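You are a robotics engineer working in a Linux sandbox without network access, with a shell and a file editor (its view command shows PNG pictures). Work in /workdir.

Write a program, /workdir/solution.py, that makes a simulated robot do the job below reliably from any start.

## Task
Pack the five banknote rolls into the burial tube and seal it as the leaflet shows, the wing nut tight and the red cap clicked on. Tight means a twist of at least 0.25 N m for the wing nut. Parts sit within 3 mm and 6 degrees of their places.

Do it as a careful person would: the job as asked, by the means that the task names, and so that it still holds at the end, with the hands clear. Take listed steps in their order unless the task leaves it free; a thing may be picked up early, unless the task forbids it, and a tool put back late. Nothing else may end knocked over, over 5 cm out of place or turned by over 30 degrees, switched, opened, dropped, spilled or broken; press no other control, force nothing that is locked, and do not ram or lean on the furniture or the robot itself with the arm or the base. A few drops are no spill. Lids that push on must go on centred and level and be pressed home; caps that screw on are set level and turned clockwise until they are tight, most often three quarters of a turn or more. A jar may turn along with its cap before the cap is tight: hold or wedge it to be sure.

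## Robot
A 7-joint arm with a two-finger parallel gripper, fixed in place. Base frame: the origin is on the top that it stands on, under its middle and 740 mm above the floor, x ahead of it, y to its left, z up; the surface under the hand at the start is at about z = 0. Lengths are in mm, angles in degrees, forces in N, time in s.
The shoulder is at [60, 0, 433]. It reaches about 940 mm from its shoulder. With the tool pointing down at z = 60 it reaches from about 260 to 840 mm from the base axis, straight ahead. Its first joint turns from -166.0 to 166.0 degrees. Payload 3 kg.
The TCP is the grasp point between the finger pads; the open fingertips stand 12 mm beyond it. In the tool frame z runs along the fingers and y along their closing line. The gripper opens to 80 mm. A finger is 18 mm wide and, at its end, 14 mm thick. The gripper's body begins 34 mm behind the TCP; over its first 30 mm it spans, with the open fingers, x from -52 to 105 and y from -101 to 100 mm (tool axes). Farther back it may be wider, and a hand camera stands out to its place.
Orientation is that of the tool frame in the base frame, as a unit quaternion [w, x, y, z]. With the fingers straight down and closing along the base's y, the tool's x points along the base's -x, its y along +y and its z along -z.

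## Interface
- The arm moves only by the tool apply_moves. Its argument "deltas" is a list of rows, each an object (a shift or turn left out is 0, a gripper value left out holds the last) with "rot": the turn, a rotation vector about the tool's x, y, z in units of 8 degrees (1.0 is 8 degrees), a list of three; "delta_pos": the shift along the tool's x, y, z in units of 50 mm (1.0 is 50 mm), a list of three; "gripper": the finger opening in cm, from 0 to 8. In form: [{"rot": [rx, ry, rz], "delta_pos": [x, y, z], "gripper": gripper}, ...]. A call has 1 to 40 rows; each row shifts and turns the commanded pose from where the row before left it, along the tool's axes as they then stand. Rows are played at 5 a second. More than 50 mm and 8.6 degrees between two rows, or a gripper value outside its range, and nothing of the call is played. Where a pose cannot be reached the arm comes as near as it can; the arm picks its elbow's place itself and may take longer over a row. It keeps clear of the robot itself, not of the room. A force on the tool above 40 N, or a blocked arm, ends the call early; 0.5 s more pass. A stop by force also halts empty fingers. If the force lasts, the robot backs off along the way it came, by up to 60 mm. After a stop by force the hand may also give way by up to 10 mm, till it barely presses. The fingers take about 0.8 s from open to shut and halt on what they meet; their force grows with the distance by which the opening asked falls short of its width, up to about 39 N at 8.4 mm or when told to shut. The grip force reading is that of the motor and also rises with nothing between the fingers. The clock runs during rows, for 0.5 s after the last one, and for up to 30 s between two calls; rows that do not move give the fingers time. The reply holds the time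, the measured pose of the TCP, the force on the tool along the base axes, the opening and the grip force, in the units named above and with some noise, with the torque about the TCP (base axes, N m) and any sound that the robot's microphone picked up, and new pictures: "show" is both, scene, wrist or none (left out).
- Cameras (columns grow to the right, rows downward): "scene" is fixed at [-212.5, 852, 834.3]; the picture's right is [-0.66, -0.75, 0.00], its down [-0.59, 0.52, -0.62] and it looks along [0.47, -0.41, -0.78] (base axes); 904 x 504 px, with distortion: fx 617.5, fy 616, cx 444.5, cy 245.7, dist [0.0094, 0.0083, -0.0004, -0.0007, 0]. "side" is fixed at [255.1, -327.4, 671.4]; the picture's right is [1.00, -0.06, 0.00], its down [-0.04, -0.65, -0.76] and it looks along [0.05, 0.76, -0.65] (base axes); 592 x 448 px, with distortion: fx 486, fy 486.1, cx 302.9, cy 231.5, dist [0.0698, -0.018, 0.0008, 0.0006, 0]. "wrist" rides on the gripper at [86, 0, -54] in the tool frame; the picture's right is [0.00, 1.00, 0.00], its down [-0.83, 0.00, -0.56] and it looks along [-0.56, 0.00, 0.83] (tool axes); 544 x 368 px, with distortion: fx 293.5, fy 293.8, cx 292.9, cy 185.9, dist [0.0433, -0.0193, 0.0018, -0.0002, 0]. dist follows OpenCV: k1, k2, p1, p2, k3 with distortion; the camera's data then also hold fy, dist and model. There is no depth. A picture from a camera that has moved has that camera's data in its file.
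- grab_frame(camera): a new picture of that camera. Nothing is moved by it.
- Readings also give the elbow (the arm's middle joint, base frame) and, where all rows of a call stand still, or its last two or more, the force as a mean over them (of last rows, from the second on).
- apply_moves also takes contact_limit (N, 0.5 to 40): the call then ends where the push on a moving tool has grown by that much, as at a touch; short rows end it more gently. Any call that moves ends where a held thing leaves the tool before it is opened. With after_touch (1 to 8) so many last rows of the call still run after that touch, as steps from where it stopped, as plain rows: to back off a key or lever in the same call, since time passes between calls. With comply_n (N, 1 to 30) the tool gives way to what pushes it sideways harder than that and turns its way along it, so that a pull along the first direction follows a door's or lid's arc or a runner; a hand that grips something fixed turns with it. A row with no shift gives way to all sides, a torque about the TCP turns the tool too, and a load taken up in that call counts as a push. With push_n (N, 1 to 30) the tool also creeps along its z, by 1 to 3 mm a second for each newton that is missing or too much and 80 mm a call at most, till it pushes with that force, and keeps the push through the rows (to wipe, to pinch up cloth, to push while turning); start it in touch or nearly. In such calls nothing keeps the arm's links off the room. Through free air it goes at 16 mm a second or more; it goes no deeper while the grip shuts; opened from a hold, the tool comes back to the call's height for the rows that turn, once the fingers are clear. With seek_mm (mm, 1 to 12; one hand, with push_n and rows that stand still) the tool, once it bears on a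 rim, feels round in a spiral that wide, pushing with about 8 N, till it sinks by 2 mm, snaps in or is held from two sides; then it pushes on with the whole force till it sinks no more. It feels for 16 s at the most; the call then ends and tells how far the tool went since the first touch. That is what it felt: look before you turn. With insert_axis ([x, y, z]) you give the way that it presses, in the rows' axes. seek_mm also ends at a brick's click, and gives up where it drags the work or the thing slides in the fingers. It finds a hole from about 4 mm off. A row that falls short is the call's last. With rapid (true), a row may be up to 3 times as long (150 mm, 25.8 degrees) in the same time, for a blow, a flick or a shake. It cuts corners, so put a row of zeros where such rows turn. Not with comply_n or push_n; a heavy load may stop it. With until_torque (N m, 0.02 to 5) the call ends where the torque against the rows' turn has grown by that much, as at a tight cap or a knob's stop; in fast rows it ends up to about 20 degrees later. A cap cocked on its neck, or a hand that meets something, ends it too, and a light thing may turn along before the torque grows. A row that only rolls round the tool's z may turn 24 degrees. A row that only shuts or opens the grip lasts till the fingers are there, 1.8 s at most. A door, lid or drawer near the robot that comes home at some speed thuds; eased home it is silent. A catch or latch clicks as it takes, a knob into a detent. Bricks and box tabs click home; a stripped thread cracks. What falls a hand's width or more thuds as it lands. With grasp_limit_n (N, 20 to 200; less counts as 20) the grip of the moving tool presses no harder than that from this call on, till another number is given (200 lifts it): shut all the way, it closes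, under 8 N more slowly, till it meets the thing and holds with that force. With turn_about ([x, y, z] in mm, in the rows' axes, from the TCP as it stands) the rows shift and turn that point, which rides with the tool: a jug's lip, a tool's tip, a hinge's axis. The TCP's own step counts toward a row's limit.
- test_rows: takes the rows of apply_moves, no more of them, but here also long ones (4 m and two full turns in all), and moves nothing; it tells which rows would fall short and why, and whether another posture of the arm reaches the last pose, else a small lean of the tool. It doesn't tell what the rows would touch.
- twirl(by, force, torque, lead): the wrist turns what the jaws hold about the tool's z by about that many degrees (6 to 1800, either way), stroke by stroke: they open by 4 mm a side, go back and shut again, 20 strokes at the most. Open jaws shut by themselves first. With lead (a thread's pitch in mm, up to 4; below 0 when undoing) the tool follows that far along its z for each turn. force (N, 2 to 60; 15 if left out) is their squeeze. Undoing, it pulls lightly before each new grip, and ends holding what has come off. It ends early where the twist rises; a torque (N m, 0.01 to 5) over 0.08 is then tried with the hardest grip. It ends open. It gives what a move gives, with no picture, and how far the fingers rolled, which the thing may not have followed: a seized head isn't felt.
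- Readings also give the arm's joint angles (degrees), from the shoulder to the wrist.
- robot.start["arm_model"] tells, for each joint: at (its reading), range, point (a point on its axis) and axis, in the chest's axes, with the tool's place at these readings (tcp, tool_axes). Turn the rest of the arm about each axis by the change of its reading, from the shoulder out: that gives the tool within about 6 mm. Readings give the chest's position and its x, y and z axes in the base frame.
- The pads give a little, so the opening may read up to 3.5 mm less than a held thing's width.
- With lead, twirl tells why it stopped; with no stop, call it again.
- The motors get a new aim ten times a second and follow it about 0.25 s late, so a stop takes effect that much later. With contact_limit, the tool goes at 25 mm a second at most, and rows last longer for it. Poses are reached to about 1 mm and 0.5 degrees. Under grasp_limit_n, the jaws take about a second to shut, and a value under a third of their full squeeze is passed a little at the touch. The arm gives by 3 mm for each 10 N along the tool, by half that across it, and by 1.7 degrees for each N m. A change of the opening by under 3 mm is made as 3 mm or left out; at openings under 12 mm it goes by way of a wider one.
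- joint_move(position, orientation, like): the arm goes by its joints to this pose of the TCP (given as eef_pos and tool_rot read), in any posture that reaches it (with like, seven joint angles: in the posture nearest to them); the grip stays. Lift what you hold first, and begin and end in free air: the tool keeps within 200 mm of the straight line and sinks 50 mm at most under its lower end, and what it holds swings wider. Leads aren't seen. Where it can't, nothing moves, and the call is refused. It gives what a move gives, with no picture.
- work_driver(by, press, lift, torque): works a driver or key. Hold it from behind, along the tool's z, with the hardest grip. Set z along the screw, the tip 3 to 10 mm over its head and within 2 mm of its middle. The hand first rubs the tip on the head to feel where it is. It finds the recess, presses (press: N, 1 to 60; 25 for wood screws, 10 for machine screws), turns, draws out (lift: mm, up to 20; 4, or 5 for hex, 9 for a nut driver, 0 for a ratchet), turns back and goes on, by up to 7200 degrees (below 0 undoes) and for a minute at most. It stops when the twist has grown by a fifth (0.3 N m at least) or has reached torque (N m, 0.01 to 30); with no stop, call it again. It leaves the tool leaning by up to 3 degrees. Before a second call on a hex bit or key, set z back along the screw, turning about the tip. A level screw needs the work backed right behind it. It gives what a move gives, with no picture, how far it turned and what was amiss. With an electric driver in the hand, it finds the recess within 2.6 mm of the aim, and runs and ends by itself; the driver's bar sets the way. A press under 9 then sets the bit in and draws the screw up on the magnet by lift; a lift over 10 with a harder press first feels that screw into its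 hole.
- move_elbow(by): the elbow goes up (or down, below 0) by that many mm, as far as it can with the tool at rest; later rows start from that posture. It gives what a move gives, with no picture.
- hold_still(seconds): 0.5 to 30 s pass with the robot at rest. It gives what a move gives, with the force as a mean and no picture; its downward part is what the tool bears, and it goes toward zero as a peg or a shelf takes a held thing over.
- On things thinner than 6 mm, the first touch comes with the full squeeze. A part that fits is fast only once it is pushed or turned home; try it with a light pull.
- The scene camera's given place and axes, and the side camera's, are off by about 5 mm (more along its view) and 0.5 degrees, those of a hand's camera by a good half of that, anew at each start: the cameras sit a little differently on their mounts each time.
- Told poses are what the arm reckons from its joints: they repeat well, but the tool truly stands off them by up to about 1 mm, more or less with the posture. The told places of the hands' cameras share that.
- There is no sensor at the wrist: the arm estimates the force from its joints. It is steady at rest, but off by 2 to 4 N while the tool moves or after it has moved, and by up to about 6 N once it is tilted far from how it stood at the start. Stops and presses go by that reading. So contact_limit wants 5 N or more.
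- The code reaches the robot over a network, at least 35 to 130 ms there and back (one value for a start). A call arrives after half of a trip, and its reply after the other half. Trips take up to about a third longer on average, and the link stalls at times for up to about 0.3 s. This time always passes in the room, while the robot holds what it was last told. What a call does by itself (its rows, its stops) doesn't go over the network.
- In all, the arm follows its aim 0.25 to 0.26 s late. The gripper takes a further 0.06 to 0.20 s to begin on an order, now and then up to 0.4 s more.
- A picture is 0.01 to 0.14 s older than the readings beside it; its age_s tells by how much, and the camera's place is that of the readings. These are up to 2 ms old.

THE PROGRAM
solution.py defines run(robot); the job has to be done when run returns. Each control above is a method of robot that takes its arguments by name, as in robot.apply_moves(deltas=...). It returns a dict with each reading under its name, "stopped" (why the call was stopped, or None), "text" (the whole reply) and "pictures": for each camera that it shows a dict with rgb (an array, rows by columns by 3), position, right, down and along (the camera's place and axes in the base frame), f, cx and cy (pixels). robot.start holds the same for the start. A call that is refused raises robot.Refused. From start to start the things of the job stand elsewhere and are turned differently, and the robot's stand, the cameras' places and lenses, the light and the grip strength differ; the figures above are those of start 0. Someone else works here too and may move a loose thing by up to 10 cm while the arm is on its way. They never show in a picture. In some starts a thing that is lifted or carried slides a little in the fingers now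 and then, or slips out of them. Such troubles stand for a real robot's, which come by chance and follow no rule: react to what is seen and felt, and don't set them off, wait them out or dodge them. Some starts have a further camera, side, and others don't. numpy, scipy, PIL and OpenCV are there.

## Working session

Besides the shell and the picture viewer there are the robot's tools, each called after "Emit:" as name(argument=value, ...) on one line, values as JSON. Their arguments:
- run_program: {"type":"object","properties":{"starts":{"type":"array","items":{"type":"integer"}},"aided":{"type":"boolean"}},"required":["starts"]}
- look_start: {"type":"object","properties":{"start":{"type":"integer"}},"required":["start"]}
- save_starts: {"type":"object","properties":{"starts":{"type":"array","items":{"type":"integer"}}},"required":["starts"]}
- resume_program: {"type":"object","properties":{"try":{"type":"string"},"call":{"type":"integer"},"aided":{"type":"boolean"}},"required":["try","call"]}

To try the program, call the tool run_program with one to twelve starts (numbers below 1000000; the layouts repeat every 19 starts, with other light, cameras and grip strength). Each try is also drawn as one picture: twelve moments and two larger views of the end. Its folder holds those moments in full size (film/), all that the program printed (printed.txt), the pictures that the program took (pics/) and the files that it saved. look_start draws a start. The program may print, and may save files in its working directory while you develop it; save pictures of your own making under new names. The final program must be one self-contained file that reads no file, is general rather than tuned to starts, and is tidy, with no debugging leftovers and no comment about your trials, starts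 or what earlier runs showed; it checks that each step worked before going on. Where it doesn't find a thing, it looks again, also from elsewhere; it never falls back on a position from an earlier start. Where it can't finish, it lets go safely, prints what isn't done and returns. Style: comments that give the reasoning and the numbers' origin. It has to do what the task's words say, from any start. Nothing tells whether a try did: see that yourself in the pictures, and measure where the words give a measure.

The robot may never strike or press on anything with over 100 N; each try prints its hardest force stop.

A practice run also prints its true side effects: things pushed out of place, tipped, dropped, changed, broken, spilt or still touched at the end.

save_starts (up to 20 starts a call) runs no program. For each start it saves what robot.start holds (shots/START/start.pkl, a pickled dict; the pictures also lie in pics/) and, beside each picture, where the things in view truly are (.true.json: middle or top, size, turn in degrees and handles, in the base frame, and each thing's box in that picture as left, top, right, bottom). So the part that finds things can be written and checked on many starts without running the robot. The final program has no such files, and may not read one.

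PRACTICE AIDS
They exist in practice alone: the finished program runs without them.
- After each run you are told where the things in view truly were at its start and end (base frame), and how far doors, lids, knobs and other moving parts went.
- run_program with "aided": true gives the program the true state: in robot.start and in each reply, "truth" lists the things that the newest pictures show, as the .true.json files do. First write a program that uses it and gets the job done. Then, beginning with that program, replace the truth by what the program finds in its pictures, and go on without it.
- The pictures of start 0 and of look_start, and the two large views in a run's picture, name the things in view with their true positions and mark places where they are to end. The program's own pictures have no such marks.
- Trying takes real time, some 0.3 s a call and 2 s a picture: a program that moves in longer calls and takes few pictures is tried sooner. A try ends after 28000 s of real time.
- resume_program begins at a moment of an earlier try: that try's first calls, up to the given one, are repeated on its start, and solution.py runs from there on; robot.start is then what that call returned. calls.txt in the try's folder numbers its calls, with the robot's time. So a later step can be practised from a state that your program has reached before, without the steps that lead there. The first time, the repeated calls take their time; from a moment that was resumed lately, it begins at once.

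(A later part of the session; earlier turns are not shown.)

```bash
cd /workdir && cat src/g_plan.py src/h_hand.py
```

```text
# ---------------------------------------------------------------------------------------------
# Ways to hold the parts, and the choice among them

PAD, FINGERTIP = 4.3, 12.0      # the middle and the end of the pads, beyond the TCP
PAD_HALF = np.array([9, 7.75])  # half of their width and of their length


def pad_drop(lean):
    """How far the pads' lowest corner is under their middle."""
    return PAD_HALF @ [abs(np.sin(np.radians(lean))), np.cos(np.radians(lean))]


def pinch(pad, lean, heading=0):
    """The hand pose that has the pads' middle at a point."""
    return shift(pad) @ stance(heading, lean) @ shift(-Z * PAD)


class Hold:
    """The tool's pose in a part's frame. The part is width wide there; the jaws come and go with
    spare mm more."""

    def __init__(self, T, width, spare=14, cost=0.0):
        self.T, self.width, self.spare, self.cost = T, width, spare, cost


def overturning(name):
    """Holds for a disc that lies upside down. Leaning far one way and then far the other, the hand
    stands it on its edge, from where it is taken like any lying part. The upright holds only serve
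    to get it out into the open first."""
    shape = SHAPES[name]
    over = about(shape.middle, turn(X * 180))
    return [Hold(over @ pinch((0, 0, pad_drop(a) + 1.6), a), round(2 * shape.high[0]))
            for a in (48, -31, 20, 0, -10)]


# With the fingers straight down the rod would strike the palm long before the big parts are home.
# Leaning by about 40 degrees lets it pass between the palm and the camera. Lying parts are taken
# with the hand leaning one way, so that it leans the other way once they stand.
STEEP = (38, 43, 47)
HOLDS = {
    "ring": [Hold(pinch((0, y, pad_drop(a) + z), a), 6, 16, 10 * (z + 2))
             for a in STEEP + (0, 20, -20) for y in (-55, 55) for z in (-2, 0.8)],
    "puck": [Hold(pinch((2, 0, pad_drop(a) + z), a), 54, cost=4 * z)
             for a in STEEP + (0, 10, 20, 30, -10, -20, -28) for z in (2, 5)]
    + [Hold(pinch((0, 0, 10), a), 54, cost=30) for a in (52, -32, -58)] + overturning("puck"),
    "carrier": [Hold(pinch((1, 0, 42), a, heading), 16)
                for a in STEEP[:2] + (0,) for heading in range(0, 72, 12)],
    "roll": [Hold(pinch((2 * np.sign(a), 0, 57 if abs(a) < 40 else 52), a), 24, 13, 0.2 * abs(a))
             for a in (12, 24, 34, 44, 62, 0, -28, -43, -52)],
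    "pipe": [Hold(pinch((0, y, 104), a), 3, 16) for a in STEEP[:2] + (0, -20, -35) for y in (-53.6, 53.6)],
    "lid": [Hold(pinch((1, 0, pad_drop(a) + 18), a), 43, 12) for a in STEEP[:2] + (0, 20, -20)],
    "washer": [Hold(pinch((0, 0, pad_drop(a) + 1.6), a), 30, cost=0.5 * abs(a))
               for a in (0, 10, -10, 20, -20, 30, -28, 40, 48)]
    + [Hold(pinch((-2, 0, 8), a), 30, cost=30) for a in (-43, -50)] + overturning("washer"),
    "nut": [Hold(pinch((0, 0, pad_drop(0) + 1.6), 0), 18)],
    "cap": [Hold(pinch((6 * np.sign(a), 0, 15), a), 15, cost=0.3 * abs(a)) for a in (-43, -50, -58, 62, 70)]
    + [Hold(pinch((0, 0, 20), 0), 15)],
}
SYMMETRY = {"carrier": 72, "nut": 180}      # all others are round; they are tried every 10 degrees


class Goal:
    """A pose for a part. The part goes in straight down through its last depth mm, and is let go
    between fall[0] and fall[1] mm above the pose."""

    def __init__(self, T, depth=0.0, fall=(0.0, 0.0), cost=0.0):
        self.T, self.depth, self.fall, self.cost = T, depth, fall, cost


class Berth:
    """Where the hand takes or leaves a part that is turned so at its goal: the hand's pose when it
    is clear above it (top), and the posture that the joint move there ends in."""

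    def __init__(self, cost, goal, turned_by, top, q):
        self.cost, self.goal, self.turned_by, self.top, self.q = cost, goal, turned_by, top, q


def room(tools, opening, things):
    """The gap that hand poses leave. The body needs 2.5 mm more than the fingers, being farther
    from the camera; table and board are so well known that fingertips may come 3 mm nearer."""
    floors = [t for t in things if t.shape in (TABLE, BOARD)]
    tips = put(tools, finger_points(opening))
    return np.min([gap(put(tools, HAND_BODY), things, far=8) - 2.5, gap(tips, floors, far=2) * 3,
                   gap(tips, [t for t in things if t not in floors], far=6)], axis=0)


TIGHT = 1.5     # the least room to plan with: the arm is true to about 1 mm


def lowest_lift(tools, opening, things, fall):
    """For each hand pose, the least lift within fall that leaves room, and the room there. Things
    stand on the table, so room only grows with the lift."""
    def lifted(heights):
        return room(tools + heights[:, None, None] * (shift(Z) - np.eye(4)), opening, things)

    low, high = (np.full(len(tools), float(h)) for h in fall)
    enough = np.minimum(TIGHT + 0.5, lifted(high) - 0.1)
    high = np.where(lifted(low) >= enough, low, high)
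    while (high - low).max() > 0.4:
        middle = (low + high) / 2
        good = lifted(middle) >= enough
        low, high = np.where(good, low, middle), np.where(good, middle, high)
    return high, lifted(high + 3 * (high > fall[0]))


def aloft(tool, points, things):
    """The hand pose raised till the points are at travel height and well clear of all."""
    tool = raised(tool, max(20, TRAVEL_HEIGHT - put(tool, points)[:, 2].min()))
    for _ in range(14):
        if gap(put(tool, points), things) > 20:
            break
        tool = raised(tool, 12)
    return tool


def lead_in(part, things):
    """The hand comes straight down on a part, except that a finger has to enter a tipped pipe by its
    mouth, and that joint moves have to end well off the walls. Then it comes down with this shift,
    of a fingertip's length and 10 mm to spare."""
    if part.name == "pipe" and abs(part.T[2, 2]) < 0.97:
        return shift(part.T[:3, 2] * 26)
    walls = next(t.T for t in things if t.shape is WALLS)
    return shift(-26 * walls[:3, :2] @ (put(inv(walls), part.middle)[:2] > CORNER - 60))


def best_berth(shape, hold, goals, things, near, taken=None):
    """The best way to have the hand at one of the goals with this hold, or None. taken is the part
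    itself where it is still to be taken."""
    opening = hold.width + (hold.spare if taken else 8)
    turns, options = [turn(Z * a) for a in range(0, 360, SYMMETRY.get(shape.name, 10))], []
    for goal in goals:
        tools = goal.T @ np.array(turns) @ hold.T
        keep = np.flatnonzero((tools[:, 2, 2] < 0.1) & (np.abs(tools[:, 2, 1]) < 0.37))     # jaws about level
        if len(keep):
            keep = keep[room(shift(Z * goal.fall[1]) @ tools[keep], opening, things) >= TIGHT]
        if len(keep):
            lifts, rooms = lowest_lift(tools[keep], opening, things, goal.fall)
            # A fall, a narrow gap and slanting jaws all count against a berth.
            costs = 0.5 * lifts + 8 * np.clip(4.5 - rooms, 0, None) + 60 * np.abs(tools[keep, 2, 1])
            options += [(goal.cost + cost, goal, turns[k], raised(tools[k], lift))
                        for cost, k, lift in zip(costs, keep, lifts)]
    points = np.concatenate([hand_points(80)[::3], put(inv(hold.T), shape.skin)])
    best = None
    for cost, goal, turned_by, tool in sorted(options, key=lambda o: o[0]):
        if best and cost + 10 > best.cost:
            break
        if not len(postures(tool)):
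            continue
        aside = lead_in(taken, things) if taken else np.eye(4)
        top = aloft(raised(aside @ goal.T @ turned_by @ hold.T, goal.depth), points, things)
        way = np.array(between(aside @ tool, top, 15, 10))
        if min(room(way, opening, things).min(), room(tool[None], hold.width, things)[0] + 1) < TIGHT:
            continue
        if taken and room(way[:4], opening, [taken]).min() < 1 or gap(put(top, points), things + [TRUNK]) <= 12:
            continue
        found = best_posture([tool, aside @ tool, top], things, near)
        if found and (best is None or cost + found[0] < best.cost):
            best = Berth(cost + found[0], goal, turned_by, top, found[1][-1])
    return best


def contacts(part):
    """Pairs of opposite points where the jaws can take a part however it lies, each with a cost and
    a lean of the hand."""
    def leaning(pairs, leans=(-26, -13, 0, 15, 30, 40, 48)):
        return [(P, cost, lean) for P, cost in pairs for lean in leans]

    if part.name == "nut":      # across the hub, on the wing tips, or 25 degrees askew across the hub
        spots = np.array([(0, 9, 7), (24.5, 0, 16), (3.8, 8.2, 7), (-3.8, 8.2, 7)])
        return leaning((put(part.T, [P, P * [-1, -1, 1]]), cost) for P, cost in zip(spots, (50, 50, 90, 90)))
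    if abs(part.T[2, 2]) > 0.9 or part.name not in ("roll", "cap"):
        return []
    radius, length = part.shape.high[::2]
    across = np.outer([1, -1], radius * unit(np.cross(Z, part.T[:3, 2])))
    stations = (length / 2, 9, length - 9) if part.name == "roll" else (length / 2,)
    sides = [(put(part.T, Z * z) + across, 50 + 0.3 * abs(z - length / 2)) for z in stations]
    ends = put(part.T, [0 * Z, length * Z]) + Z * radius / 4
    # Against a wall the pads only get to the near half of the ends, with camera or palm down at the table.
    return leaning(sides + [(ends, 80)]) + leaning([(ends + 0.55 * side, 130) for side in across], (-34, 55))


def free_holds(part, things):
    """Holds for a part as it happens to lie: about level jaws, leaning either way, and as low as
    there is room. Best are those where both points of contact lie well inside the pads."""
    holds = []
    for (P, cost, lean), side in itertools.product(contacts(part), (90, -90)):
        span = P[0] - P[1]
        ahead, width = np.cross(Z, unit(span)), norm(span[:2])
        tools = np.array([pinch(P.mean(0) + ahead * way, lean, heading_of(span) + side)
                          for way in (0, -3, 3, -5.5, 5.5)])
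        lifts, clear = lowest_lift(tools, width + 13, things, (0, 12))
        tools[:, 2, 3] += lifts
        inside = (PAD_HALF - np.abs(put(inv(tools), P)[..., ::2] - [0, PAD])).min((1, 2))
        inside[clear < TIGHT] = -np.inf
        if inside.max() > -0.5 and abs(unit(span)[2]) < 0.4:    # steeper, it would slide on the pads
            holds.append(Hold(inv(part.T) @ tools[inside.argmax()], width, 13, cost - 4 * inside.max()))
    return holds


class Choice:
    """The ways to take one of some like parts, each worked out when it is first needed. Holds that
    have led to trouble (shunned) are used only if the others are much worse. Where something unknown
    has blocked the fingers twice, a part that has other faces to offer is taken by those."""

    def __init__(self, parts, things, near, shunned=(), blocked=()):
        self.others, self.ways = {part: [t for t in things if t is not part] for part in parts}, []
        for part in parts:
            holds = HOLDS[part.name] + free_holds(part, self.others[part])
            widths = [width for place, width in blocked if norm(place - part.middle) < 8]
            bars = [sum(abs(width - hold.width) < 4 for width in widths) // 2 for hold in holds]
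            self.ways += [(hold.cost + 60 * shunned.count(hold), hold, part)
                          for hold, bar in zip(holds, bars) if bar == min(bars)]
        self.ways.sort(key=lambda way: way[0])
        self.near, self.takes = near, {}

    def take(self, part, hold):
        if (part, hold) not in self.takes:
            self.takes[part, hold] = best_berth(part.shape, hold, [Goal(part.T)], self.others[part],
                                                self.near, taken=part)
        return self.takes[part, hold]

    def transfer(self, goals):
        """The best part to take, its hold, and the berths for taking it and for leaving it at one
        of the goals; or None."""
        best, leaves = (np.inf,), {}
        for cost, hold, part in self.ways:
            leave = leaves.get(hold, False)
            if leave is None or cost + (leave.cost if leave else 5) + 8 > best[0]:
                continue
            take = self.take(part, hold)
            if take and not leave:
                leave = leaves[hold] = best_berth(part.shape, hold, goals, self.others[part], take.q)
            if take and leave and cost + take.cost + leave.cost < best[0]:
                best = cost + take.cost + leave.cost, part, hold, take, leave
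        return best[1:] or None


# ---------------------------------------------------------------------------------------------
# Taking parts and putting them down

# The squeeze in N: gentle for paper and for the thin cap, the gripper's full force for the rest.
FULL_SQUEEZE = 200
SQUEEZE = {"roll": 26, "cap": 26}
TOUCH = 7       # N; the force reading is off by up to 4 N while the arm moves


def unspun(found, before):
    """A round part's turn about its own axis cannot be seen, so it stays as it was taken to be."""
    if found.name in SYMMETRY:
        return found
    leaned = swing(before.T[:3, 2], found.T[:3, 2]) @ before.T
    return Thing(found.shape, pose(leaned[:3, :3], found.T[:3, 3]))


class Hands(Bench):
    def relocated(self, thing, views):
        """The thing as fresh pictures show it, close to where it was thought to be. From now till it
        is in the hand it counts as in doubt."""
        others, small, thing.doubt = self.screens(thing), thing.name in SMALL, True
        flat = min(abs(wrap(tilt_of(thing.T), 90)), abs(tilt_of(thing.T) - LYING["nut"])) < 0.5
        slack = np.array([2, 2, 0, 0, 0, 5] if flat else [2, 2, 1, 2, 2, 4])
        found = thing
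        for size in (1, 0.4) if small else ():
            found = best_motion(found, shakes(found.middle, size * slack), views, others, "fine")[1]
        found = fit(found, views, others, 1.5 * slack, (2, 1.5) if small else (5, 3.5, 2.5, 1.5))
        merit, sights = merit_of(found, views[-1:], others), evidence(found, views[-1:], others)[1]
        self.trace("relocated", thing=thing, found=found, views=views, merit=merit, sights=sights)
        if sights > 0.25 and merit < 0.7 * sure(thing.name):      # a mostly hidden thing tells nothing
            raise Trouble(f"the {thing.name} is not where it was")
        return self.suspect(thing, unspun(found, thing).T)

    def take(self, thing, hold, berth):
        """Go over the thing, look again from two heights, grip it and lift it."""
        arm, opening, self.hold = self.arm, hold.width + hold.spare, hold
        self.travel(berth.q)
        views = [self.look(opening=80)]
        self.review(views[0], thing)
        thing = self.relocated(thing, views)
        aside = lead_in(thing, self.things())
        above = raised(aside @ thing.T @ berth.turned_by @ hold.T, 60)
        if arm.aim[2, 3] > above[2, 3] + 30:
            wide = room(np.array(between(above, arm.aim, 20, 10)), 80, self.things()).min() > 3
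            arm.glide(above, opening=80 if wide else opening)
            views.append(self.look())
            self.review(views[-1], thing)
            thing = self.relocated(thing, views)
        # The plan left 1.5 mm of room; the fresh look may use up part of that.
        tool = thing.T @ berth.turned_by @ hold.T
        if room(tool[None], opening, self.things(thing))[0] < 0.8:
            tool = raised(tool, lowest_lift(tool[None], opening, self.things(thing), (0, 1.5))[0][0])
        door = aside @ tool
        if room(np.array(between(arm.aim, door, 10, 10)), opening, self.things(thing)).min() < 0.3:
            raise Trouble(f"there is no room to take the {thing.name}")
        arm.glide(raised(door, min(30, arm.aim[2, 3] - door[2, 3])), opening=opening, speed=60)
        stopped = arm.move(door, tool, speed=25, contact_limit=TOUCH + 1)
        if stopped and norm(arm.tool[:3, 3] - tool[:3, 3]) > 2:
            self.blocked.append((thing.middle, hold.width))
            raise Trouble(f"the fingers met something on the way to the {thing.name}")
        arm.clicked = False
        arm.grip(0, grasp_limit_n=SQUEEZE.get(thing.name, FULL_SQUEEZE))
        self.trace("gripped", goal=tool)
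        if not self.grips():
            arm.grip(opening)
            raise Trouble(f"the {thing.name} is not between the fingers")
        self.loose.remove(thing)
        self.held = Thing(thing.shape, inv(tool) @ thing.T @ berth.turned_by)
        top = raised(aside @ arm.aim, berth.top[2, 3] - door[2, 3])
        arm.glide((raised(arm.aim, 12), 40), top, speed=120, loaded=True)

    def grips(self):
        """The pads give and have grooves, so the opening may read up to 3.5 mm too little."""
        return max(1, self.hold.width - 5) < self.arm.width < self.hold.width + 3

    def study_load(self, view):
        """Measure how the part sits in the fingers."""
        tool = self.arm.tool
        thing = self.held.moved(tool)
        if hidden(thing.skin, view.eye, self.things(), 1).mean() > 0.15:
            return      # the rod can get between the camera and the load
        found, merit = pose_in_hand(thing, view, tool, put(tool, Z * PAD))
        self.trace("in hand", thing=thing, found=unspun(found, thing), views=[view], merit=merit)
        if not self.grips() or merit < 0.13:        # low, as the fingers hide much of it
            raise Trouble(f"the {thing.name} is not seen in the hand")
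        self.held = unspun(found, thing).moved(inv(tool))

    def stack_error(self, view):
        """Where this picture shows the foot and what is built on it, as a motion from where they
        are thought to be. It takes up the arm's own error in this posture."""
        group = [self.foot, self.frame] + self.built
        error = correction(group, [view], self.screens(*group), [2, 2, 0.5, 0.1, 0.1, 0.3], (4, 3, 2, 1.5))
        self.trace("stack", thing=self.foot, found=self.foot.moved(error), views=[view], group=[t.moved(error) for t in group])
        return error

    def watch_carrier(self, view):
        """The carrier has play on the rod and turns freely. Note how a picture shows it and its
        rolls now; returns that motion."""
        error, others = self.stack_error(view), self.screens(*self.built[2:])
        group = [t.moved(error) for t in self.built[2:]]
        turns = slides(group[0].T, [0], [0], range(-20, 21))
        # A roll has play in its cup, so it counts for less.
        merit = sum(matches(t, turns, [view], others + [o for o in group if o is not t])
                    * (0.3 if t.name == "roll" else 1) for t in group)
        rough = turns[merit.argmax()]
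        group = [t.moved(rough) for t in group]
        likeness, sights = evidence(group[0], [view], others + group[1:])
        if sights < 0.25 or likeness < 0.5 * sure("carrier"):
            return np.eye(4)    # with the camera's side of the hand down, it is out of view from high up
        fine = correction(group, [view], others, [0.5, 0.5, 0, 0, 0, 2], (3, 2, 1.5))
        change = inv(error) @ fine @ rough @ error
        self.trace("cups", thing=self.built[2].moved(error), found=self.built[2].moved(error @ change), views=[view], group=[t.moved(error @ change) for t in self.built[2:]], like=likeness, sights=sights, off=wrap(heading_of((change @ self.built[2].T)[:, 0]) - self.heading, 72))
        self.built[2:] = [t.moved(change) for t in self.built[2:]]
        return change

    def aim_load(self, berth):
        """Look at the load and at its goal; returns the hand pose that would seat it."""
        view, goal = self.look(), berth.goal
        self.study_load(view)
        if goal.depth and self.held.name == "roll":
            goal.T = self.watch_carrier(view) @ goal.T
        error = self.stack_error(view) if goal.depth else np.eye(4)
        return error @ goal.T @ berth.turned_by @ inv(self.held.T)

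    def bring(self, berth):
        """Bring the part down to just above where it first meets something; returns the seating pose."""
        seat, depth = self.aim_load(berth), berth.goal.depth or berth.goal.fall[1]
        way = [raised(seat, max(berth.top[2, 3] - seat[2, 3], depth + 12)), raised(seat, depth + 8)]
        if room(np.array(between(*way, 10, 10)), self.arm.width, self.things()).min() < -1:
            raise Trouble(f"there is no room for the hand with the {self.held.name}")
        self.arm.glide(*way, speed=120)
        if berth.goal.depth:
            seat = self.aim_load(berth)
            self.arm.glide(raised(seat, depth + 4), speed=30)
        return seat

    def lower(self, berth, seat):
        """Lower the part till it is home, or as far as the hand has room. Where it catches on a
        rim, feel round for the way in."""
        arm, name, goal = self.arm, self.held.name, berth.goal
        (lift,), (clear,) = lowest_lift(seat[None], self.hold.width + 8, self.things(), goal.fall)
        if clear < -1 and goal.depth:
            raise Trouble(f"there is no room for the hand with the {name}")
        aimed = seat[:2, 3]
        for feel in (True, True, False):
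            # Slowly where it enters and where it lands, as a stop comes 0.25 s late.
            inside = max(lift, arm.tool[2, 3] - seat[2, 3] - 10)
            stopped = arm.move((raised(seat, inside), 12), (raised(seat, max(lift, min(inside, 4))), 25),
                               (raised(seat, lift or -2.5), 8), contact_limit=TOUCH, loaded=True)
            self.trace("lowered", goal=seat, lift=lift)
            if not self.grips():
                raise Trouble(f"the {name} left the fingers on its way in")
            if not stopped or arm.tool[2, 3] < seat[2, 3] + max(lift + 2.5, 4 if goal.depth and name != "roll" else 6):
                return
            if not (feel and goal.depth):
                raise Trouble(f"the {name} does not go down to its place")
            arm.move(rest=2, loaded=True, push_n=8, seek_mm=3, insert_axis=(-arm.tool[2, :3]).tolist())
            self.trace("felt", goal=seat, text=arm.reply["stopped"])
            arm.aim = arm.tool
            seat = shift((arm.tool[:3, 3] - seat[:3, 3]) * [1, 1, 0]) @ seat
            if norm(seat[:2, 3] - aimed) > 7:       # more than two spirals of 3 mm
                raise Trouble(f"the {name} slid off beside its place")

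    def press(self, force, way):
        """Press straight down, slowly as the stop comes 0.25 s late, and ease off again. The arm
        gives by up to half a millimetre for each newton."""
        arm, give = self.arm, force / 2 + 2
        if not arm.move(raised(arm.aim, -way - give), speed=6, contact_limit=force, loaded=True):
            arm.move(raised(arm.aim, give), speed=25, loaded=True)
        self.trace("pressed", text=self.arm.reply["stopped"])

    def let_go(self, height):
        """Open by 4 mm a side, which frees the pads, and leave straight up."""
        arm = self.arm
        arm.grip(self.hold.width + 8)
        self.held = None
        arm.aim = arm.tool if arm.astray() else arm.aim
        arm.glide((raised(arm.aim, 16), 40), raised(arm.aim, max(20, height - arm.aim[2, 3])))

    def back_off(self):
        """After trouble: up and clear. A load that is gone has fallen about where it was."""
        arm = self.arm
        arm.move(rest=2, loaded=True)
        if self.held and not self.grips():
            lost, self.held = self.held.moved(arm.tool), None
            self.fallen.add(lost.name)
            fall = lost.skin[:, 2].min() - self.level(lost.middle)
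            self.suspect(lost, raised(lost.T, -fall))
        top = aloft(arm.tool, self.body(), self.things())
        arm.move((raised(arm.tool, 16), 40), top, speed=100)

    def trace(self, *what, **data):
        pass
```

```bash
cd /workdir && cat src/i_job.py | head -c 29000
```

```text
# ---------------------------------------------------------------------------------------------
# The job

# The hand cannot follow these parts all the way down beside the rod; they slide the rest (mm).
FALL = {"ring": 25, "puck": 65, "carrier": 20, "roll": 11, "washer": 8}

# The tilts at which parts may be laid down. A disc that is let go up to 11 degrees short of standing
# on its edge rights itself; from 14 degrees on it would topple.
LAID = {"roll": [90], "cap": [90], "nut": [LYING["nut"]], **dict.fromkeys(DISCS, [96, 101, 180])}

TIGHT_TWIST = 0.5       # N m: twice the 0.25 asked for, as one reading is only good to 0.15
WINGS_CLEAR = 62        # the opening that lets the jaws swing round the wings
HUB_CLEAR = 24          # the opening that leaves nearly 3 mm on each side of the nut's hub
STROKE = 194            # half a turn, and 14 degrees of slack for the fingers to close behind the wings


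class Job(Hands):
    def __init__(self, robot):
        super().__init__(robot)
        self.shunned = []           # the holds that led to trouble in the present step
        self.resisted = False       # whether the nut has borne the tight twist

    def goals(self, name):
        """Where the next part of this name belongs. The nut may start at any turn."""
        if name == "roll":
            # The cups on the robot's side are hardest to reach, so they are filled while the
            # cups beside them are still empty.
            cups = [self.built[2].T @ shift(cup + Z * CUP_FLOOR) for cup in CUPS]
            cup = min((T for T in cups if gap(put(T, [30 * Z]), self.built[3:]) > 10),
                      key=lambda T: norm(T[:3, 3] - SHOULDER))
            return [Goal(cup, CUP_RIM - CUP_FLOOR, (0, FALL[name]))]
        seat = self.foot.T @ shift(Z * SEATS[name])
        return [Goal(seat @ turn(Z * yaw), ROD_TIP - SEATS[name], (0, FALL.get(name, 3)))
                for yaw in (range(0, 180, 15) if name == "nut" else [0])]

    # -- Finding the next part

    def examine(self, name, place, *old):
        """Close looks for a part near a place: from above, then at a slant, which tells its height
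        and which end is which. What is found takes the old one's place among the loose things."""
        views, facing, period, others = [], None, 180, self.screens(*old)
        thing = old[0] if old and self.possible(old[0], others) else None
        for lean in (25, 2, 2):     # from 215 mm a pixel is 0.7 mm; the big parts need a wider view
            views.append(self.look_at(place, 215 if SHAPES[name].radius < 40 else 300, facing, period, lean))
            found = self.search(name, views, place, old)
            if thing:       # what was thought of it so far stays in the running
                thing = fit(thing, views, others, [2, 2, 2, 3, 3, 3], (2, 1.5))
                found.append(self.settled(merit_of(thing, views, others), thing, views, others))
            merit, thing = max(found, default=(0, None),        # each 10 cm from the place costs 0.03
                               key=lambda f: f[0] - 0.0003 * norm(f[1].middle - place))
            self.trace("examined", thing=(old or [thing])[0], found=thing, views=views, merit=merit)
            if merit < (0.5 if len(views) == 1 else 1) * sure(name):
                break
            place, lying, clear = thing.middle, abs(thing.T[2, 2]) < 0.7, 1
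            if name == "cap" or name == "roll" and lying or name in DISCS and name in self.fallen:
                thing, clear = right_way_up(thing, views, others)
                self.trace("ends", thing=thing, found=thing, views=views, clear=clear)
            needed = 3 if name in STEEL and tilt_of(thing.T) > 1 else 2
            if len(views) >= needed and (clear >= 1 or len(views) == 3):
                self.loose = [t for t in self.loose if t not in old] + [thing]
                return True
            facing = heading_of(thing.T[:, 2] if lying else -self.arm.tool[:, 0]) + 90
            if lying and name in DISCS:         # first its top, then its underside
                facing, period = facing + 180 * len(views) - 90, 360
            elif lying and name == "cap" and len(views) == 1:       # first its hole, then its dome
                facing -= 90
        self.loose = [t for t in self.loose if t not in old]
        return False

    def find(self, name):
        """The parts of this name that are surely seen, after a close look at those in doubt. While
        there is none, the whole table is searched again, each time from elsewhere."""
        def known(doubt):
            return [t for t in self.loose if t.name == name and t.doubt == doubt]

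        for thing in known(True):
            self.examine(name, thing.middle, thing)
        for x, facing in ((0, 90), (-70, 0), (150, 0)):        # the board's middle, near side and far edge
            if known(False):
                break
            for _, guess in self.search(name, self.sweep(x, facing, 570 if name in self.fallen else 380))[:3]:
                if self.examine(name, guess.middle):
                    break
        return known(False)

    # -- Getting it into the hand

    def free_places(self, shape, *but):
        """Open places on the board, the most open and the best to reach first."""
        grid = level_grid(np.arange(-110, 111, 20.0), np.arange(-310, 311, 20.0), BOARD_TOP)
        grid, things = put(self.board.T, grid).reshape(-1, 3), self.things(self.table, self.board, *but)
        low, high = (gap(grid[:, None] + Z * z, things, far=far) for z, far in ((8, 70), (110, 160)))
        merit = low + 0.5 * high - 0.15 * np.abs(norm(grid - SHOULDER * [1, 1, 0], axis=1) - 400)
        if shape.name in ("roll", "cap"):       # what can roll away is not carried farther than need be
            whence = [t.middle for t in self.screens(*self.built) if t.shape is shape]
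            merit -= 0.1 * np.min([norm(grid - place, axis=1) for place in whence] or [0], axis=0)
        inside = (BOARD_HALF - np.abs(put(inv(self.board.T), grid)[:, :2])).min(1)
        places = []
        for k in np.argsort(-merit):
            fits = min(low[k] - 10, inside[k] + 8) > shape.high[0]
            if fits and all(norm(grid[k] - place) > 70 for place in places):
                places.append(grid[k])
        return places[:5]

    def rests(self, shape, *but):
        """Goals at open places: first standing, then also lying for the parts that can."""
        standing = turned(UPRIGHT, 30, SYMMETRY[shape.name]) if shape.name in SYMMETRY else UPRIGHT
        for attitudes in [standing] + [turned([tipped(tilt)], 60) for tilt in LAID.get(shape.name, ())]:
            for place, R in itertools.product(self.free_places(shape, *but), attitudes):
                yield Goal(resting(shape, R, place), fall=(0, 2 if shape.name in DISCS and R[2, 2] < 0 else 8))

    def stopover(self, shape, plan_for, goals, *but):
        """What plan_for makes of the first rest from which the part can be taken to its goal;
        failing that, of the first rest that it can reach at all."""
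        fallback = None
        for rest in self.rests(shape, *but):
            plan = plan_for([rest])
            if plan and Choice([Thing(shape, rest.T)], self.things(*but), self.arm.q).transfer(goals):
                return plan
            fallback = fallback or plan
        return fallback

    def pulls(self, roll):
        """The level moves, of up to 12 cm, that are free for the arm, the held pipe and a roll in it."""
        arm, things = self.arm, self.things(roll)
        pipe, fixed = self.held.moved(arm.aim), self.things(roll, self.table, self.board)
        for heading in range(0, 360, 15):
            ways = np.outer(np.arange(10, 121, 10), spin(2, heading) @ X)
            tools = np.array([shift(way) @ arm.aim for way in ways])
            trail = follow(arm.q[None], tools)[0, 1:]
            free = ((gap(pipe.skin + ways[:, None], fixed) > 2) & (room(tools, arm.width, things) > TIGHT)
                    & (gap(roll.skin + 3 * Z + ways[:, None], things) > 1)
                    & (arm_gap(trail, things) > ARM_MARGIN) & (headroom(trail).min(1) > 0))
            yield from ways[np.logical_and.accumulate(free)]

    def rake(self, roll):
        """Draw a roll that is beyond the fingers' reach toward the robot, with the pipe held over
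        it like a beaker. The pipe's rim keeps 3 mm above the board, which is under a roll's middle."""
        arm, pipes = self.arm, self.find("pipe")
        # The pipe's bore is 104 mm and a roll 65 mm long, so it may be about 20 mm off centre.
        offsets = level_grid(*[np.arange(-21, 22, 7.0)] * 2, BOARD_TOP + 3).reshape(-1, 3)
        over = [Thing(SHAPES["pipe"], shift(roll.middle * [1, 1, 0] + offset)) for offset in offsets]
        distance = norm(roll.middle - SHOULDER)     # the nearer the pipe is set down, the better
        goals = [Goal(pipe.T, cost=(norm(pipe.middle - SHOULDER) - distance + 50) / 2) for pipe in over
                 if gap(roll.skin, [pipe]) > 6 and gap(pipe.skin, self.things(self.table, self.board)) > 4]
        plan = Choice(pipes, self.things(), arm.q).transfer(goals)
        if not plan:
            raise Trouble("a roll is beyond the hand's reach")
        pipe, berth = plan[0], plan[3]
        self.trace("rake", hold=plan[1], take=plan[2].cost, leave=plan[3].cost)
        self.take(*plan[:3])
        self.travel(berth.q)
        seat = self.aim_load(berth)
        arm.glide(raised(seat, berth.top[2, 3] - seat[2, 3]))
        arm.glide(seat, speed=25, contact_limit=TOUCH)
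        way = min(self.pulls(roll), key=lambda way: norm(roll.middle + way - SHOULDER), default=0 * Z)
        arm.glide(shift(way) @ seat, shift(way - 4 * unit(way)) @ seat, speed=20, contact_limit=TOUCH)
        self.trace("raked", way=way)
        self.suspect(roll, shift(way) @ roll.T)
        arm.glide(raised(arm.aim, berth.top[2, 3] - seat[2, 3]), speed=60)
        self.set_aside(Goal(pipe.T, fall=(0, 8)))

    def make_way(self, part):
        """Do something about a part that the hand cannot take as it lies; returns whether anything was done."""
        pipes = [t for t in self.loose if t.name == "pipe" and t is not part]
        if gap(part.skin, pipes, far=100) < 100:        # the palm reaches out 100 mm
            self.fetch("pipe")
            self.set_aside(*(rest for rest in self.rests(SHAPES["pipe"]) if norm(rest.T[:3, 3] - part.middle) > 190))
        elif part.name == "roll":
            self.rake(part)
        elif part.name == "pipe" and tilt_of(part.T) > 45:      # its ends are alike, so try the other one
            self.loose[self.loose.index(part)] = flipped(part)
        else:
            return False
        return True

    def fetch(self, name):
        """Take a part in a hold that gets it to its place; returns the berth there. If there is no
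        such hold, the part is first set down at an open place."""
        for _ in range(5):
            parts, goals = self.find(name), self.goals(name)
            parts = [p for p in parts if gap(p.skin, self.built[2:]) < 3] or parts      # clear the cups first
            choice = Choice(parts, self.things(), self.arm.q, self.shunned, self.blocked)
            plan = choice.transfer(goals)
            if plan:
                self.trace("plan " + name, hold=plan[1], take=plan[2].cost, leave=plan[3].cost)
                self.take(*plan[:3])
                return plan[3]
            plan = self.stopover(SHAPES[name], choice.transfer, goals, *parts[:len(parts) == 1])
            if plan:
                self.trace("restage", place=plan[3].goal.T[:3, 3], hold=plan[1], take=plan[2].cost, leave=plan[3].cost)
                self.take(*plan[:3])
                self.loose.append(Thing(SHAPES[name], self.deliver(plan[3]).T, name in self.fallen))
            elif not (parts and self.make_way(parts[0])):
                break
        raise Trouble(f"the hand finds no way to put the {name} in its place")

    def way_to(self, goals):
        """A berth at one of the goals for the load as it sits in the hand now, or None."""
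        hold = Hold(inv(self.held.T), self.hold.width)
        return best_berth(self.held.shape, hold, goals, self.things(), self.arm.q)

    def set_aside(self, *rather):
        """Put the load down at one of these goals, or else at an open place."""
        berth = self.way_to(rather) or self.stopover(self.held.shape, self.way_to, self.goals(self.held.name))
        if not berth:
            raise Trouble(f"there is no place to put the {self.held.name} down")
        thing = self.deliver(berth)
        self.suspect(thing, thing.T)

    # -- Putting it in its place

    def carrier_turn(self):
        """By how much the carrier is turned from the leaflet's way, one cup toward the leaflet."""
        return wrap(heading_of(self.built[2].T[:, 0]) - self.heading, 72)

    def crank(self, goal):
        """A roll that goes in off centre turns the carrier; still held, it serves as a crank to
        turn it back. Its play in the cup takes up one degree."""
        self.arm.move(raised(self.arm.tool, 1), speed=10)       # pressed on, the carrier would tilt
        goal.T = self.watch_carrier(self.look()) @ goal.T
        off = self.carrier_turn()
        if abs(off) > 1.5:
            rod, cup = self.foot.T[:3, 3], goal.T[:3, 3]
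            way = put(about(rod, turn(-Z * (off + np.sign(off)))), cup) - cup
            self.arm.move(shift(way) @ self.arm.aim, speed=8, contact_limit=TOUCH, loaded=True)
            self.trace("cranked", off=off)
            goal.T = self.watch_carrier(self.look()) @ goal.T

    def deliver(self, berth):
        """Bring the held part to a berth and leave it there; returns it as it should stand."""
        shape, goal = self.held.shape, berth.goal
        self.travel(berth.q)
        try:
            self.lower(berth, self.bring(berth))
            if goal.depth and shape.name == "roll":
                self.crank(goal)
            if goal.depth and shape.name == "lid":
                self.press(18, 3)     # on top of the 7 N of the landing
        except Trouble:     # what slips out right over its place may still land in it
            if self.grips() or norm((self.held.moved(self.arm.tool).T - goal.T)[:2, 3]) > 10:
                raise
        self.let_go(berth.top[2, 3])
        return Thing(shape, goal.T @ berth.turned_by)

    def sight(self, thing, view):
        """A part that should be at its place on the stack: as it fits best there, and as it fits
        best hanging higher up, each with its merit."""
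        error, others = self.stack_error(view), self.screens()
        seated = fit(thing.moved(error), [view], others, [1, 1, 0.5, 0.5, 0.5, 3], (3, 2, 1.5))
        hung = best_motion(seated, np.array([shift(Z * h) for h in np.arange(4, 70, 1.5)]), [view], others)[1]
        hung = best_motion(hung, shakes(hung.middle, [1, 1, 2, 4, 4, 3]), [view], others)[1]
        hung = fit(hung, [view], others, [2, 2, 3, 4, 4, 4], (3, 2, 1.5))
        self.trace("placed", thing=thing, found=seated, views=[view], merit=merit_of(seated, [view], others), sights=evidence(seated, [view], others)[1], free=merit_of(hung, [view], others), dz=hung.middle[2] - seated.middle[2], tilt=tilt_of(hung.T))
        return [(merit_of(t, [view], others), unspun(t.moved(inv(error)), thing)) for t in (seated, hung)]

    def confirm(self, thing, share=0.8):
        """See that the part is at its place, if need be from a second side, and count it as built.
        If it isn't, it counts as loose again."""
        for facing in (None, 90, 135):
            view = (self.look(opening=80) if facing is None else
                    self.look_at(thing.middle, 220, heading_of(-self.arm.tool[:, 0]) + facing, 180, 10))
            # The hanging fit has more freedom, so it has to be better by 15 % to count. If it ends
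            # within the place's tolerance all the same, it is just the better fit of a seated part.
            (merit, seated), (other, hung) = self.sight(thing, view)
            if other > 1.15 * merit and hung.middle[2] - thing.middle[2] < 3.5 and tilt_of(hung.T) < 6:
                merit, seated = other, hung
            if merit > share * sure(thing.name) and other < 1.15 * merit:
                self.built.append(seated)
                return True
        self.fallen.add(thing.name)
        self.loose.append(hung if other > 1.2 * sure(thing.name) else Thing(thing.shape, thing.T, doubt=True))
        return False

    def add(self, name, attempt):
        """One attempt to put a part in its place. One that is still held is first tried as it is."""
        as_it_is = self.held and self.held.name == name and attempt % 3     # every third time, grip anew
        berth = self.way_to(self.goals(name)) if as_it_is else None
        if self.held and not berth:
            self.set_aside()
        if berth or self.find(name):
            return self.confirm(self.deliver(berth or self.fetch(name)))
        print(f"The {name} is not on the table; it may have got to its place after all.")
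        return self.confirm(Thing(SHAPES[name], self.goals(name)[0].T), 0.6)

    def check_carrier(self, attempt):
        """See from above that the carrier is full and stands square: 3 degrees put a roll 2 mm off
        its place. If it doesn't, the last roll is put in once more, which cranks it."""
        while len(self.built[3:]) < KIT["roll"]:
            if not self.add("roll", attempt):
                return False
        view = self.look_at(self.built[2].middle, 260)
        self.watch_carrier(view)
        for roll in self.built[3:]:
            if colouring(roll, [view], self.screens(roll)) < 0.3:
                self.built.remove(roll)
                self.fallen.add("roll")
                self.suspect(roll, roll.T)
                return False
        self.trace("square", off=self.carrier_turn())
        if abs(self.carrier_turn()) < 3:
            return True
        roll = self.built.pop()
        again = attempt < 3 and Choice([roll], self.things(), self.arm.q).transfer(self.goals("roll"))
        (self.loose if again else self.built).append(roll)
        return not again

    def add_pipe(self, attempt):
        """A pipe that fell may have turned the carrier or knocked a roll out. Then it is taken clear
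        of them, and they are checked again first."""
        if "pipe" in self.fallen and not (self.held and self.held.name == "pipe") and self.find("pipe"):
            if gap(self.find("pipe")[0].skin, self.built[2:]) < 30 and not self.held:
                self.fetch("pipe")
                self.set_aside()
            if not self.check_carrier(attempt - 1):
                return False
        return self.add("pipe", attempt)

    # -- Screwing the nut down and pressing the cap on

    def hover(self, tip, rolls, leans):
        """Go 50 mm over the pose that has the fingertips at a point, turned so that the hand can
        then roll through these angles, and leaning as little as the arm allows; returns that pose.
        A rod near the robot leaves little choice between a folded elbow and the camera mast, so if
        need be the joints may go right to their ends."""
        for lean, spare in itertools.product(leans, (3, 1, -1)):
            ways = []
            for heading in range(0, 360, 10):
                start = shift(tip) @ stance(heading, lean) @ shift(-Z * FINGERTIP)
                path = [start @ turn(Z * angle) for angle in rolls] + [raised(start, 50)]
                found = best_posture(path, self.things(), self.arm.q, spare)
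                ways += [(found[0], found[1][-1], start)] if found else []
            if ways:
                _, q, start = min(ways, key=lambda way: way[0])
                self.travel(q)
                return start
        raise Trouble("the hand cannot get over the rod")

    def watch_nut(self):
        """Measure the nut's turn and height on the rod; returns it as the arm has to aim at it."""
        view, nut = self.look(opening=80), self.built.pop()
        error, others = self.stack_error(view), self.screens()
        down = Thing(nut.shape, error @ self.foot.T @ shift(Z * NUT_DOWN))
        # All heights on the thread, and a little across the picture, as the wings are only 3.6 mm thick.
        steps = np.array([shift(Z * height + view.T[:3, 0] * across)
                          for height in range(-2, 11) for across in np.arange(-1.5, 1.6, 0.5)])
        starts = (Thing(nut.shape, down.T @ turn(Z * yaw)) for yaw in range(0, 180, 3))
        _, found = max((best_motion(s, steps, [view], others, "fine") for s in starts), key=lambda f: f[0])
        found = fit(found, [view], others, [0.4, 0.4, 1, 0, 0, 3], (2, 1.5))
        self.trace("nut", thing=down, found=found, views=[view], merit=merit_of(found, [view], others))
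        seen = merit_of(found, [view], others) > 0.7 * sure("nut")
        self.built.append(found.moved(inv(error)) if seen else nut)
        if not seen:
            raise Trouble("the nut is not seen on the rod")
        return found

    def pull_tight(self):
        """Turn on in small steps while the nut resists, till it is tight; returns the twist. That
        grows by about 0.02 N m a degree, and is judged by the mean of four readings. To spare the
        thread, the hand stands still after a reading that is well above the mark."""
        twists = []
        while len(twists) < 4 or len(twists) < 15 and 0.2 < np.mean(twists[-4:]) < TIGHT_TWIST:
            step = 0 if twists and twists[-1] > TIGHT_TWIST + 0.2 else 3
            self.arm.move(self.arm.aim @ turn(Z * step), rest=2, loaded=True)
            twists.append(self.arm.reply["torque"][2])
        self.trace("pulled", twists=str(twists))
        return np.mean(twists[-4:])

    def stroke(self, start):
        """Roll clockwise to a stroke past start; returns whether the nut resists. The fingers' sides
        push the wings: a grip on the hub would rock the tube and shake the carrier out of its place.
        The torque stop lies above the reading's noise, and each stop is checked by pulling on."""
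        arm = self.arm
        arm.grip(HUB_CLEAR, grasp_limit_n=FULL_SQUEEZE)
        for _ in range(8):
            done = 90 + twist(start @ turn(Z * 90), arm.aim)[2]
            marks = [start @ turn(Z * angle) for angle in (90, STROKE) if angle > done + 2]
            if not marks or not arm.move(*marks, until_torque=0.35, loaded=True):
                break
            reached = self.pull_tight()
            if reached >= TIGHT_TWIST:
                print(f"The nut resists with {reached:.2f} N m.")
                return True
        return False

    def nut_is_tight(self):
        """The nut has to resist and also be seen down on the washer, since a crossed thread resists too."""
        return self.resisted and self.built[-1].T[2, 3] - self.foot.T[2, 3] < NUT_DOWN + 3

    def tighten(self, _attempt):
        """Screw the nut down by half turns, after each of which the wings stand as before. The wrist
        needs 45 degrees beyond a stroke for the last pull."""
        arm, self.hold = self.arm, HOLDS["nut"][0]
        start = self.hover(put(self.built[-1].T @ self.hold.T, Z * FINGERTIP), (240, 120, 0), [0])
        tool = self.watch_nut().T @ self.hold.T
        if self.nut_is_tight():
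            return True
        square = heading_of((inv(start) @ tool)[:, 0]) % 180
        start = pose(start[:3, :3], tool[:3, 3])
        arm.glide(*(raised(start, 50) @ turn(Z * square * share) for share in (0.5, 1)), opening=WINGS_CLEAR)
        if arm.move((raised(arm.aim, -25), 100), raised(arm.aim, -50), speed=25, contact_limit=TOUCH + 1):
            raise Trouble("the fingers met something on the way to the nut")
        try:
            # The hand follows the nut down, but stays clear of the washer.
            lowest = put(self.foot.T, Z * NUT_DOWN)[2] + self.hold.T[2, 3]
            for _ in range(18):     # 7.5 mm of thread take 12 half turns
                self.resisted = self.stroke(start)
                if self.resisted:
                    break
                arm.grip(WINGS_CLEAR)
                arm.glide(start @ turn(Z * 90), start, sweep=8 if arm.astray() else 20)
                start = raised(start, -min(THREAD_PITCH / 2, max(0, start[2, 3] - lowest)))
                arm.glide(start, loaded=True)
        finally:
            arm.grip(WINGS_CLEAR)
        arm.glide((raised(arm.aim, 25), 60), raised(arm.aim, 50))
        self.watch_nut()
        return self.nut_is_tight()

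    def click_cap(self, attempt):
        """Press the cap home with the shut fingertips; such fits take up to about 25 N. It is on
        once it has clicked, or if the hardest press still leaves it at the height of its place."""
        if self.built[-1].name != "cap" and not self.add("cap", attempt):
            return False
        arm, home = self.arm, Thing(SHAPES["cap"], self.goals("cap")[0].T)
        tool = self.hover(put(home.T, Z * home.shape.high[2]), [0], (0, 4, 8, 12))
        tool = self.stack_error(self.look(opening=80)) @ tool
        arm.grip(0, grasp_limit_n=SQUEEZE["cap"])
        arm.glide(raised(tool, 18), speed=60)
        arm.move(raised(tool, -3), speed=12, contact_limit=TOUCH)
        self.trace("touched", goal=tool)
        force = min(30 + 3 * attempt, 36)       # the arm stops by itself at 40 N
        self.press(force, max(0, arm.tool[2, 3] - tool[2, 3]))
        height = arm.tool[2, 3] - tool[2, 3]
        self.trace("cap", goal=tool, clicked=arm.clicked)
        arm.glide(raised(tool, 50), speed=60, loaded=True)
        print("The cap has clicked." if arm.clicked else "No click was heard from the cap.")
        self.built.pop()
        return self.confirm(home) and (arm.clicked or attempt >= 2 and height < 0.8)

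    # -- The whole

    def persist(self, name, work):
        """Try a step till it has worked. After trouble, what was known of the part is in doubt."""
        self.shunned = []
        for attempt in range(7):
            try:
                if work(attempt):
                    return
                print(f"The {name} is not yet as it should be.")
            except self.mishaps as trouble:
                print(f"Trouble with the {name}: {trouble}.")
                self.shunned.append(self.hold)
                self.back_off()
                for thing in self.loose:
                    thing.doubt |= thing.name == name
        raise Trouble(f"seven attempts with the {name} failed")

    def steps(self):
        """The leaflet's steps: what each does, the part it is about, and one attempt at it."""
        def adding(*names):
            return [(f"put the {name} on", name, partial(self.add, name)) for name in names]

        return [*adding("ring", "puck", "carrier", *["roll"] * KIT["roll"]),
                ("check the carrier", "roll", self.check_carrier),
                ("put the pipe on", "pipe", self.add_pipe),
                *adding("lid", "washer", "nut"),
                ("tighten the nut", "nut", self.tighten),
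                *adding("cap"),
                ("click the cap home", "cap", self.click_cap)]

    def withdraw(self):
        """Let go of any load, on something that bears it, and take the hand clear."""
        arm = self.arm
        if self.held:
            try:
                self.set_aside()
            except self.mishaps:        # then straight down, till it is borne
                arm.move(raised(arm.tool, -arm.tool[2, 3]), speed=25, contact_limit=TOUCH)
                arm.grip(self.hold.width + 8)
        arm.move((raised(arm.tool, 16), 40), raised(arm.tool, 60), speed=100)


def run(robot):
    job = Job(robot)
    steps = job.steps()
    try:
        job.survey()
        while steps:
            job.persist(*steps[0][1:])
            steps.pop(0)
        print("The tube is packed and sealed.")
    except job.mishaps as trouble:
        print(f"Stopped: {trouble}. Not done: {', '.join(step[0] for step in steps)}.")
    job.withdraw()
```

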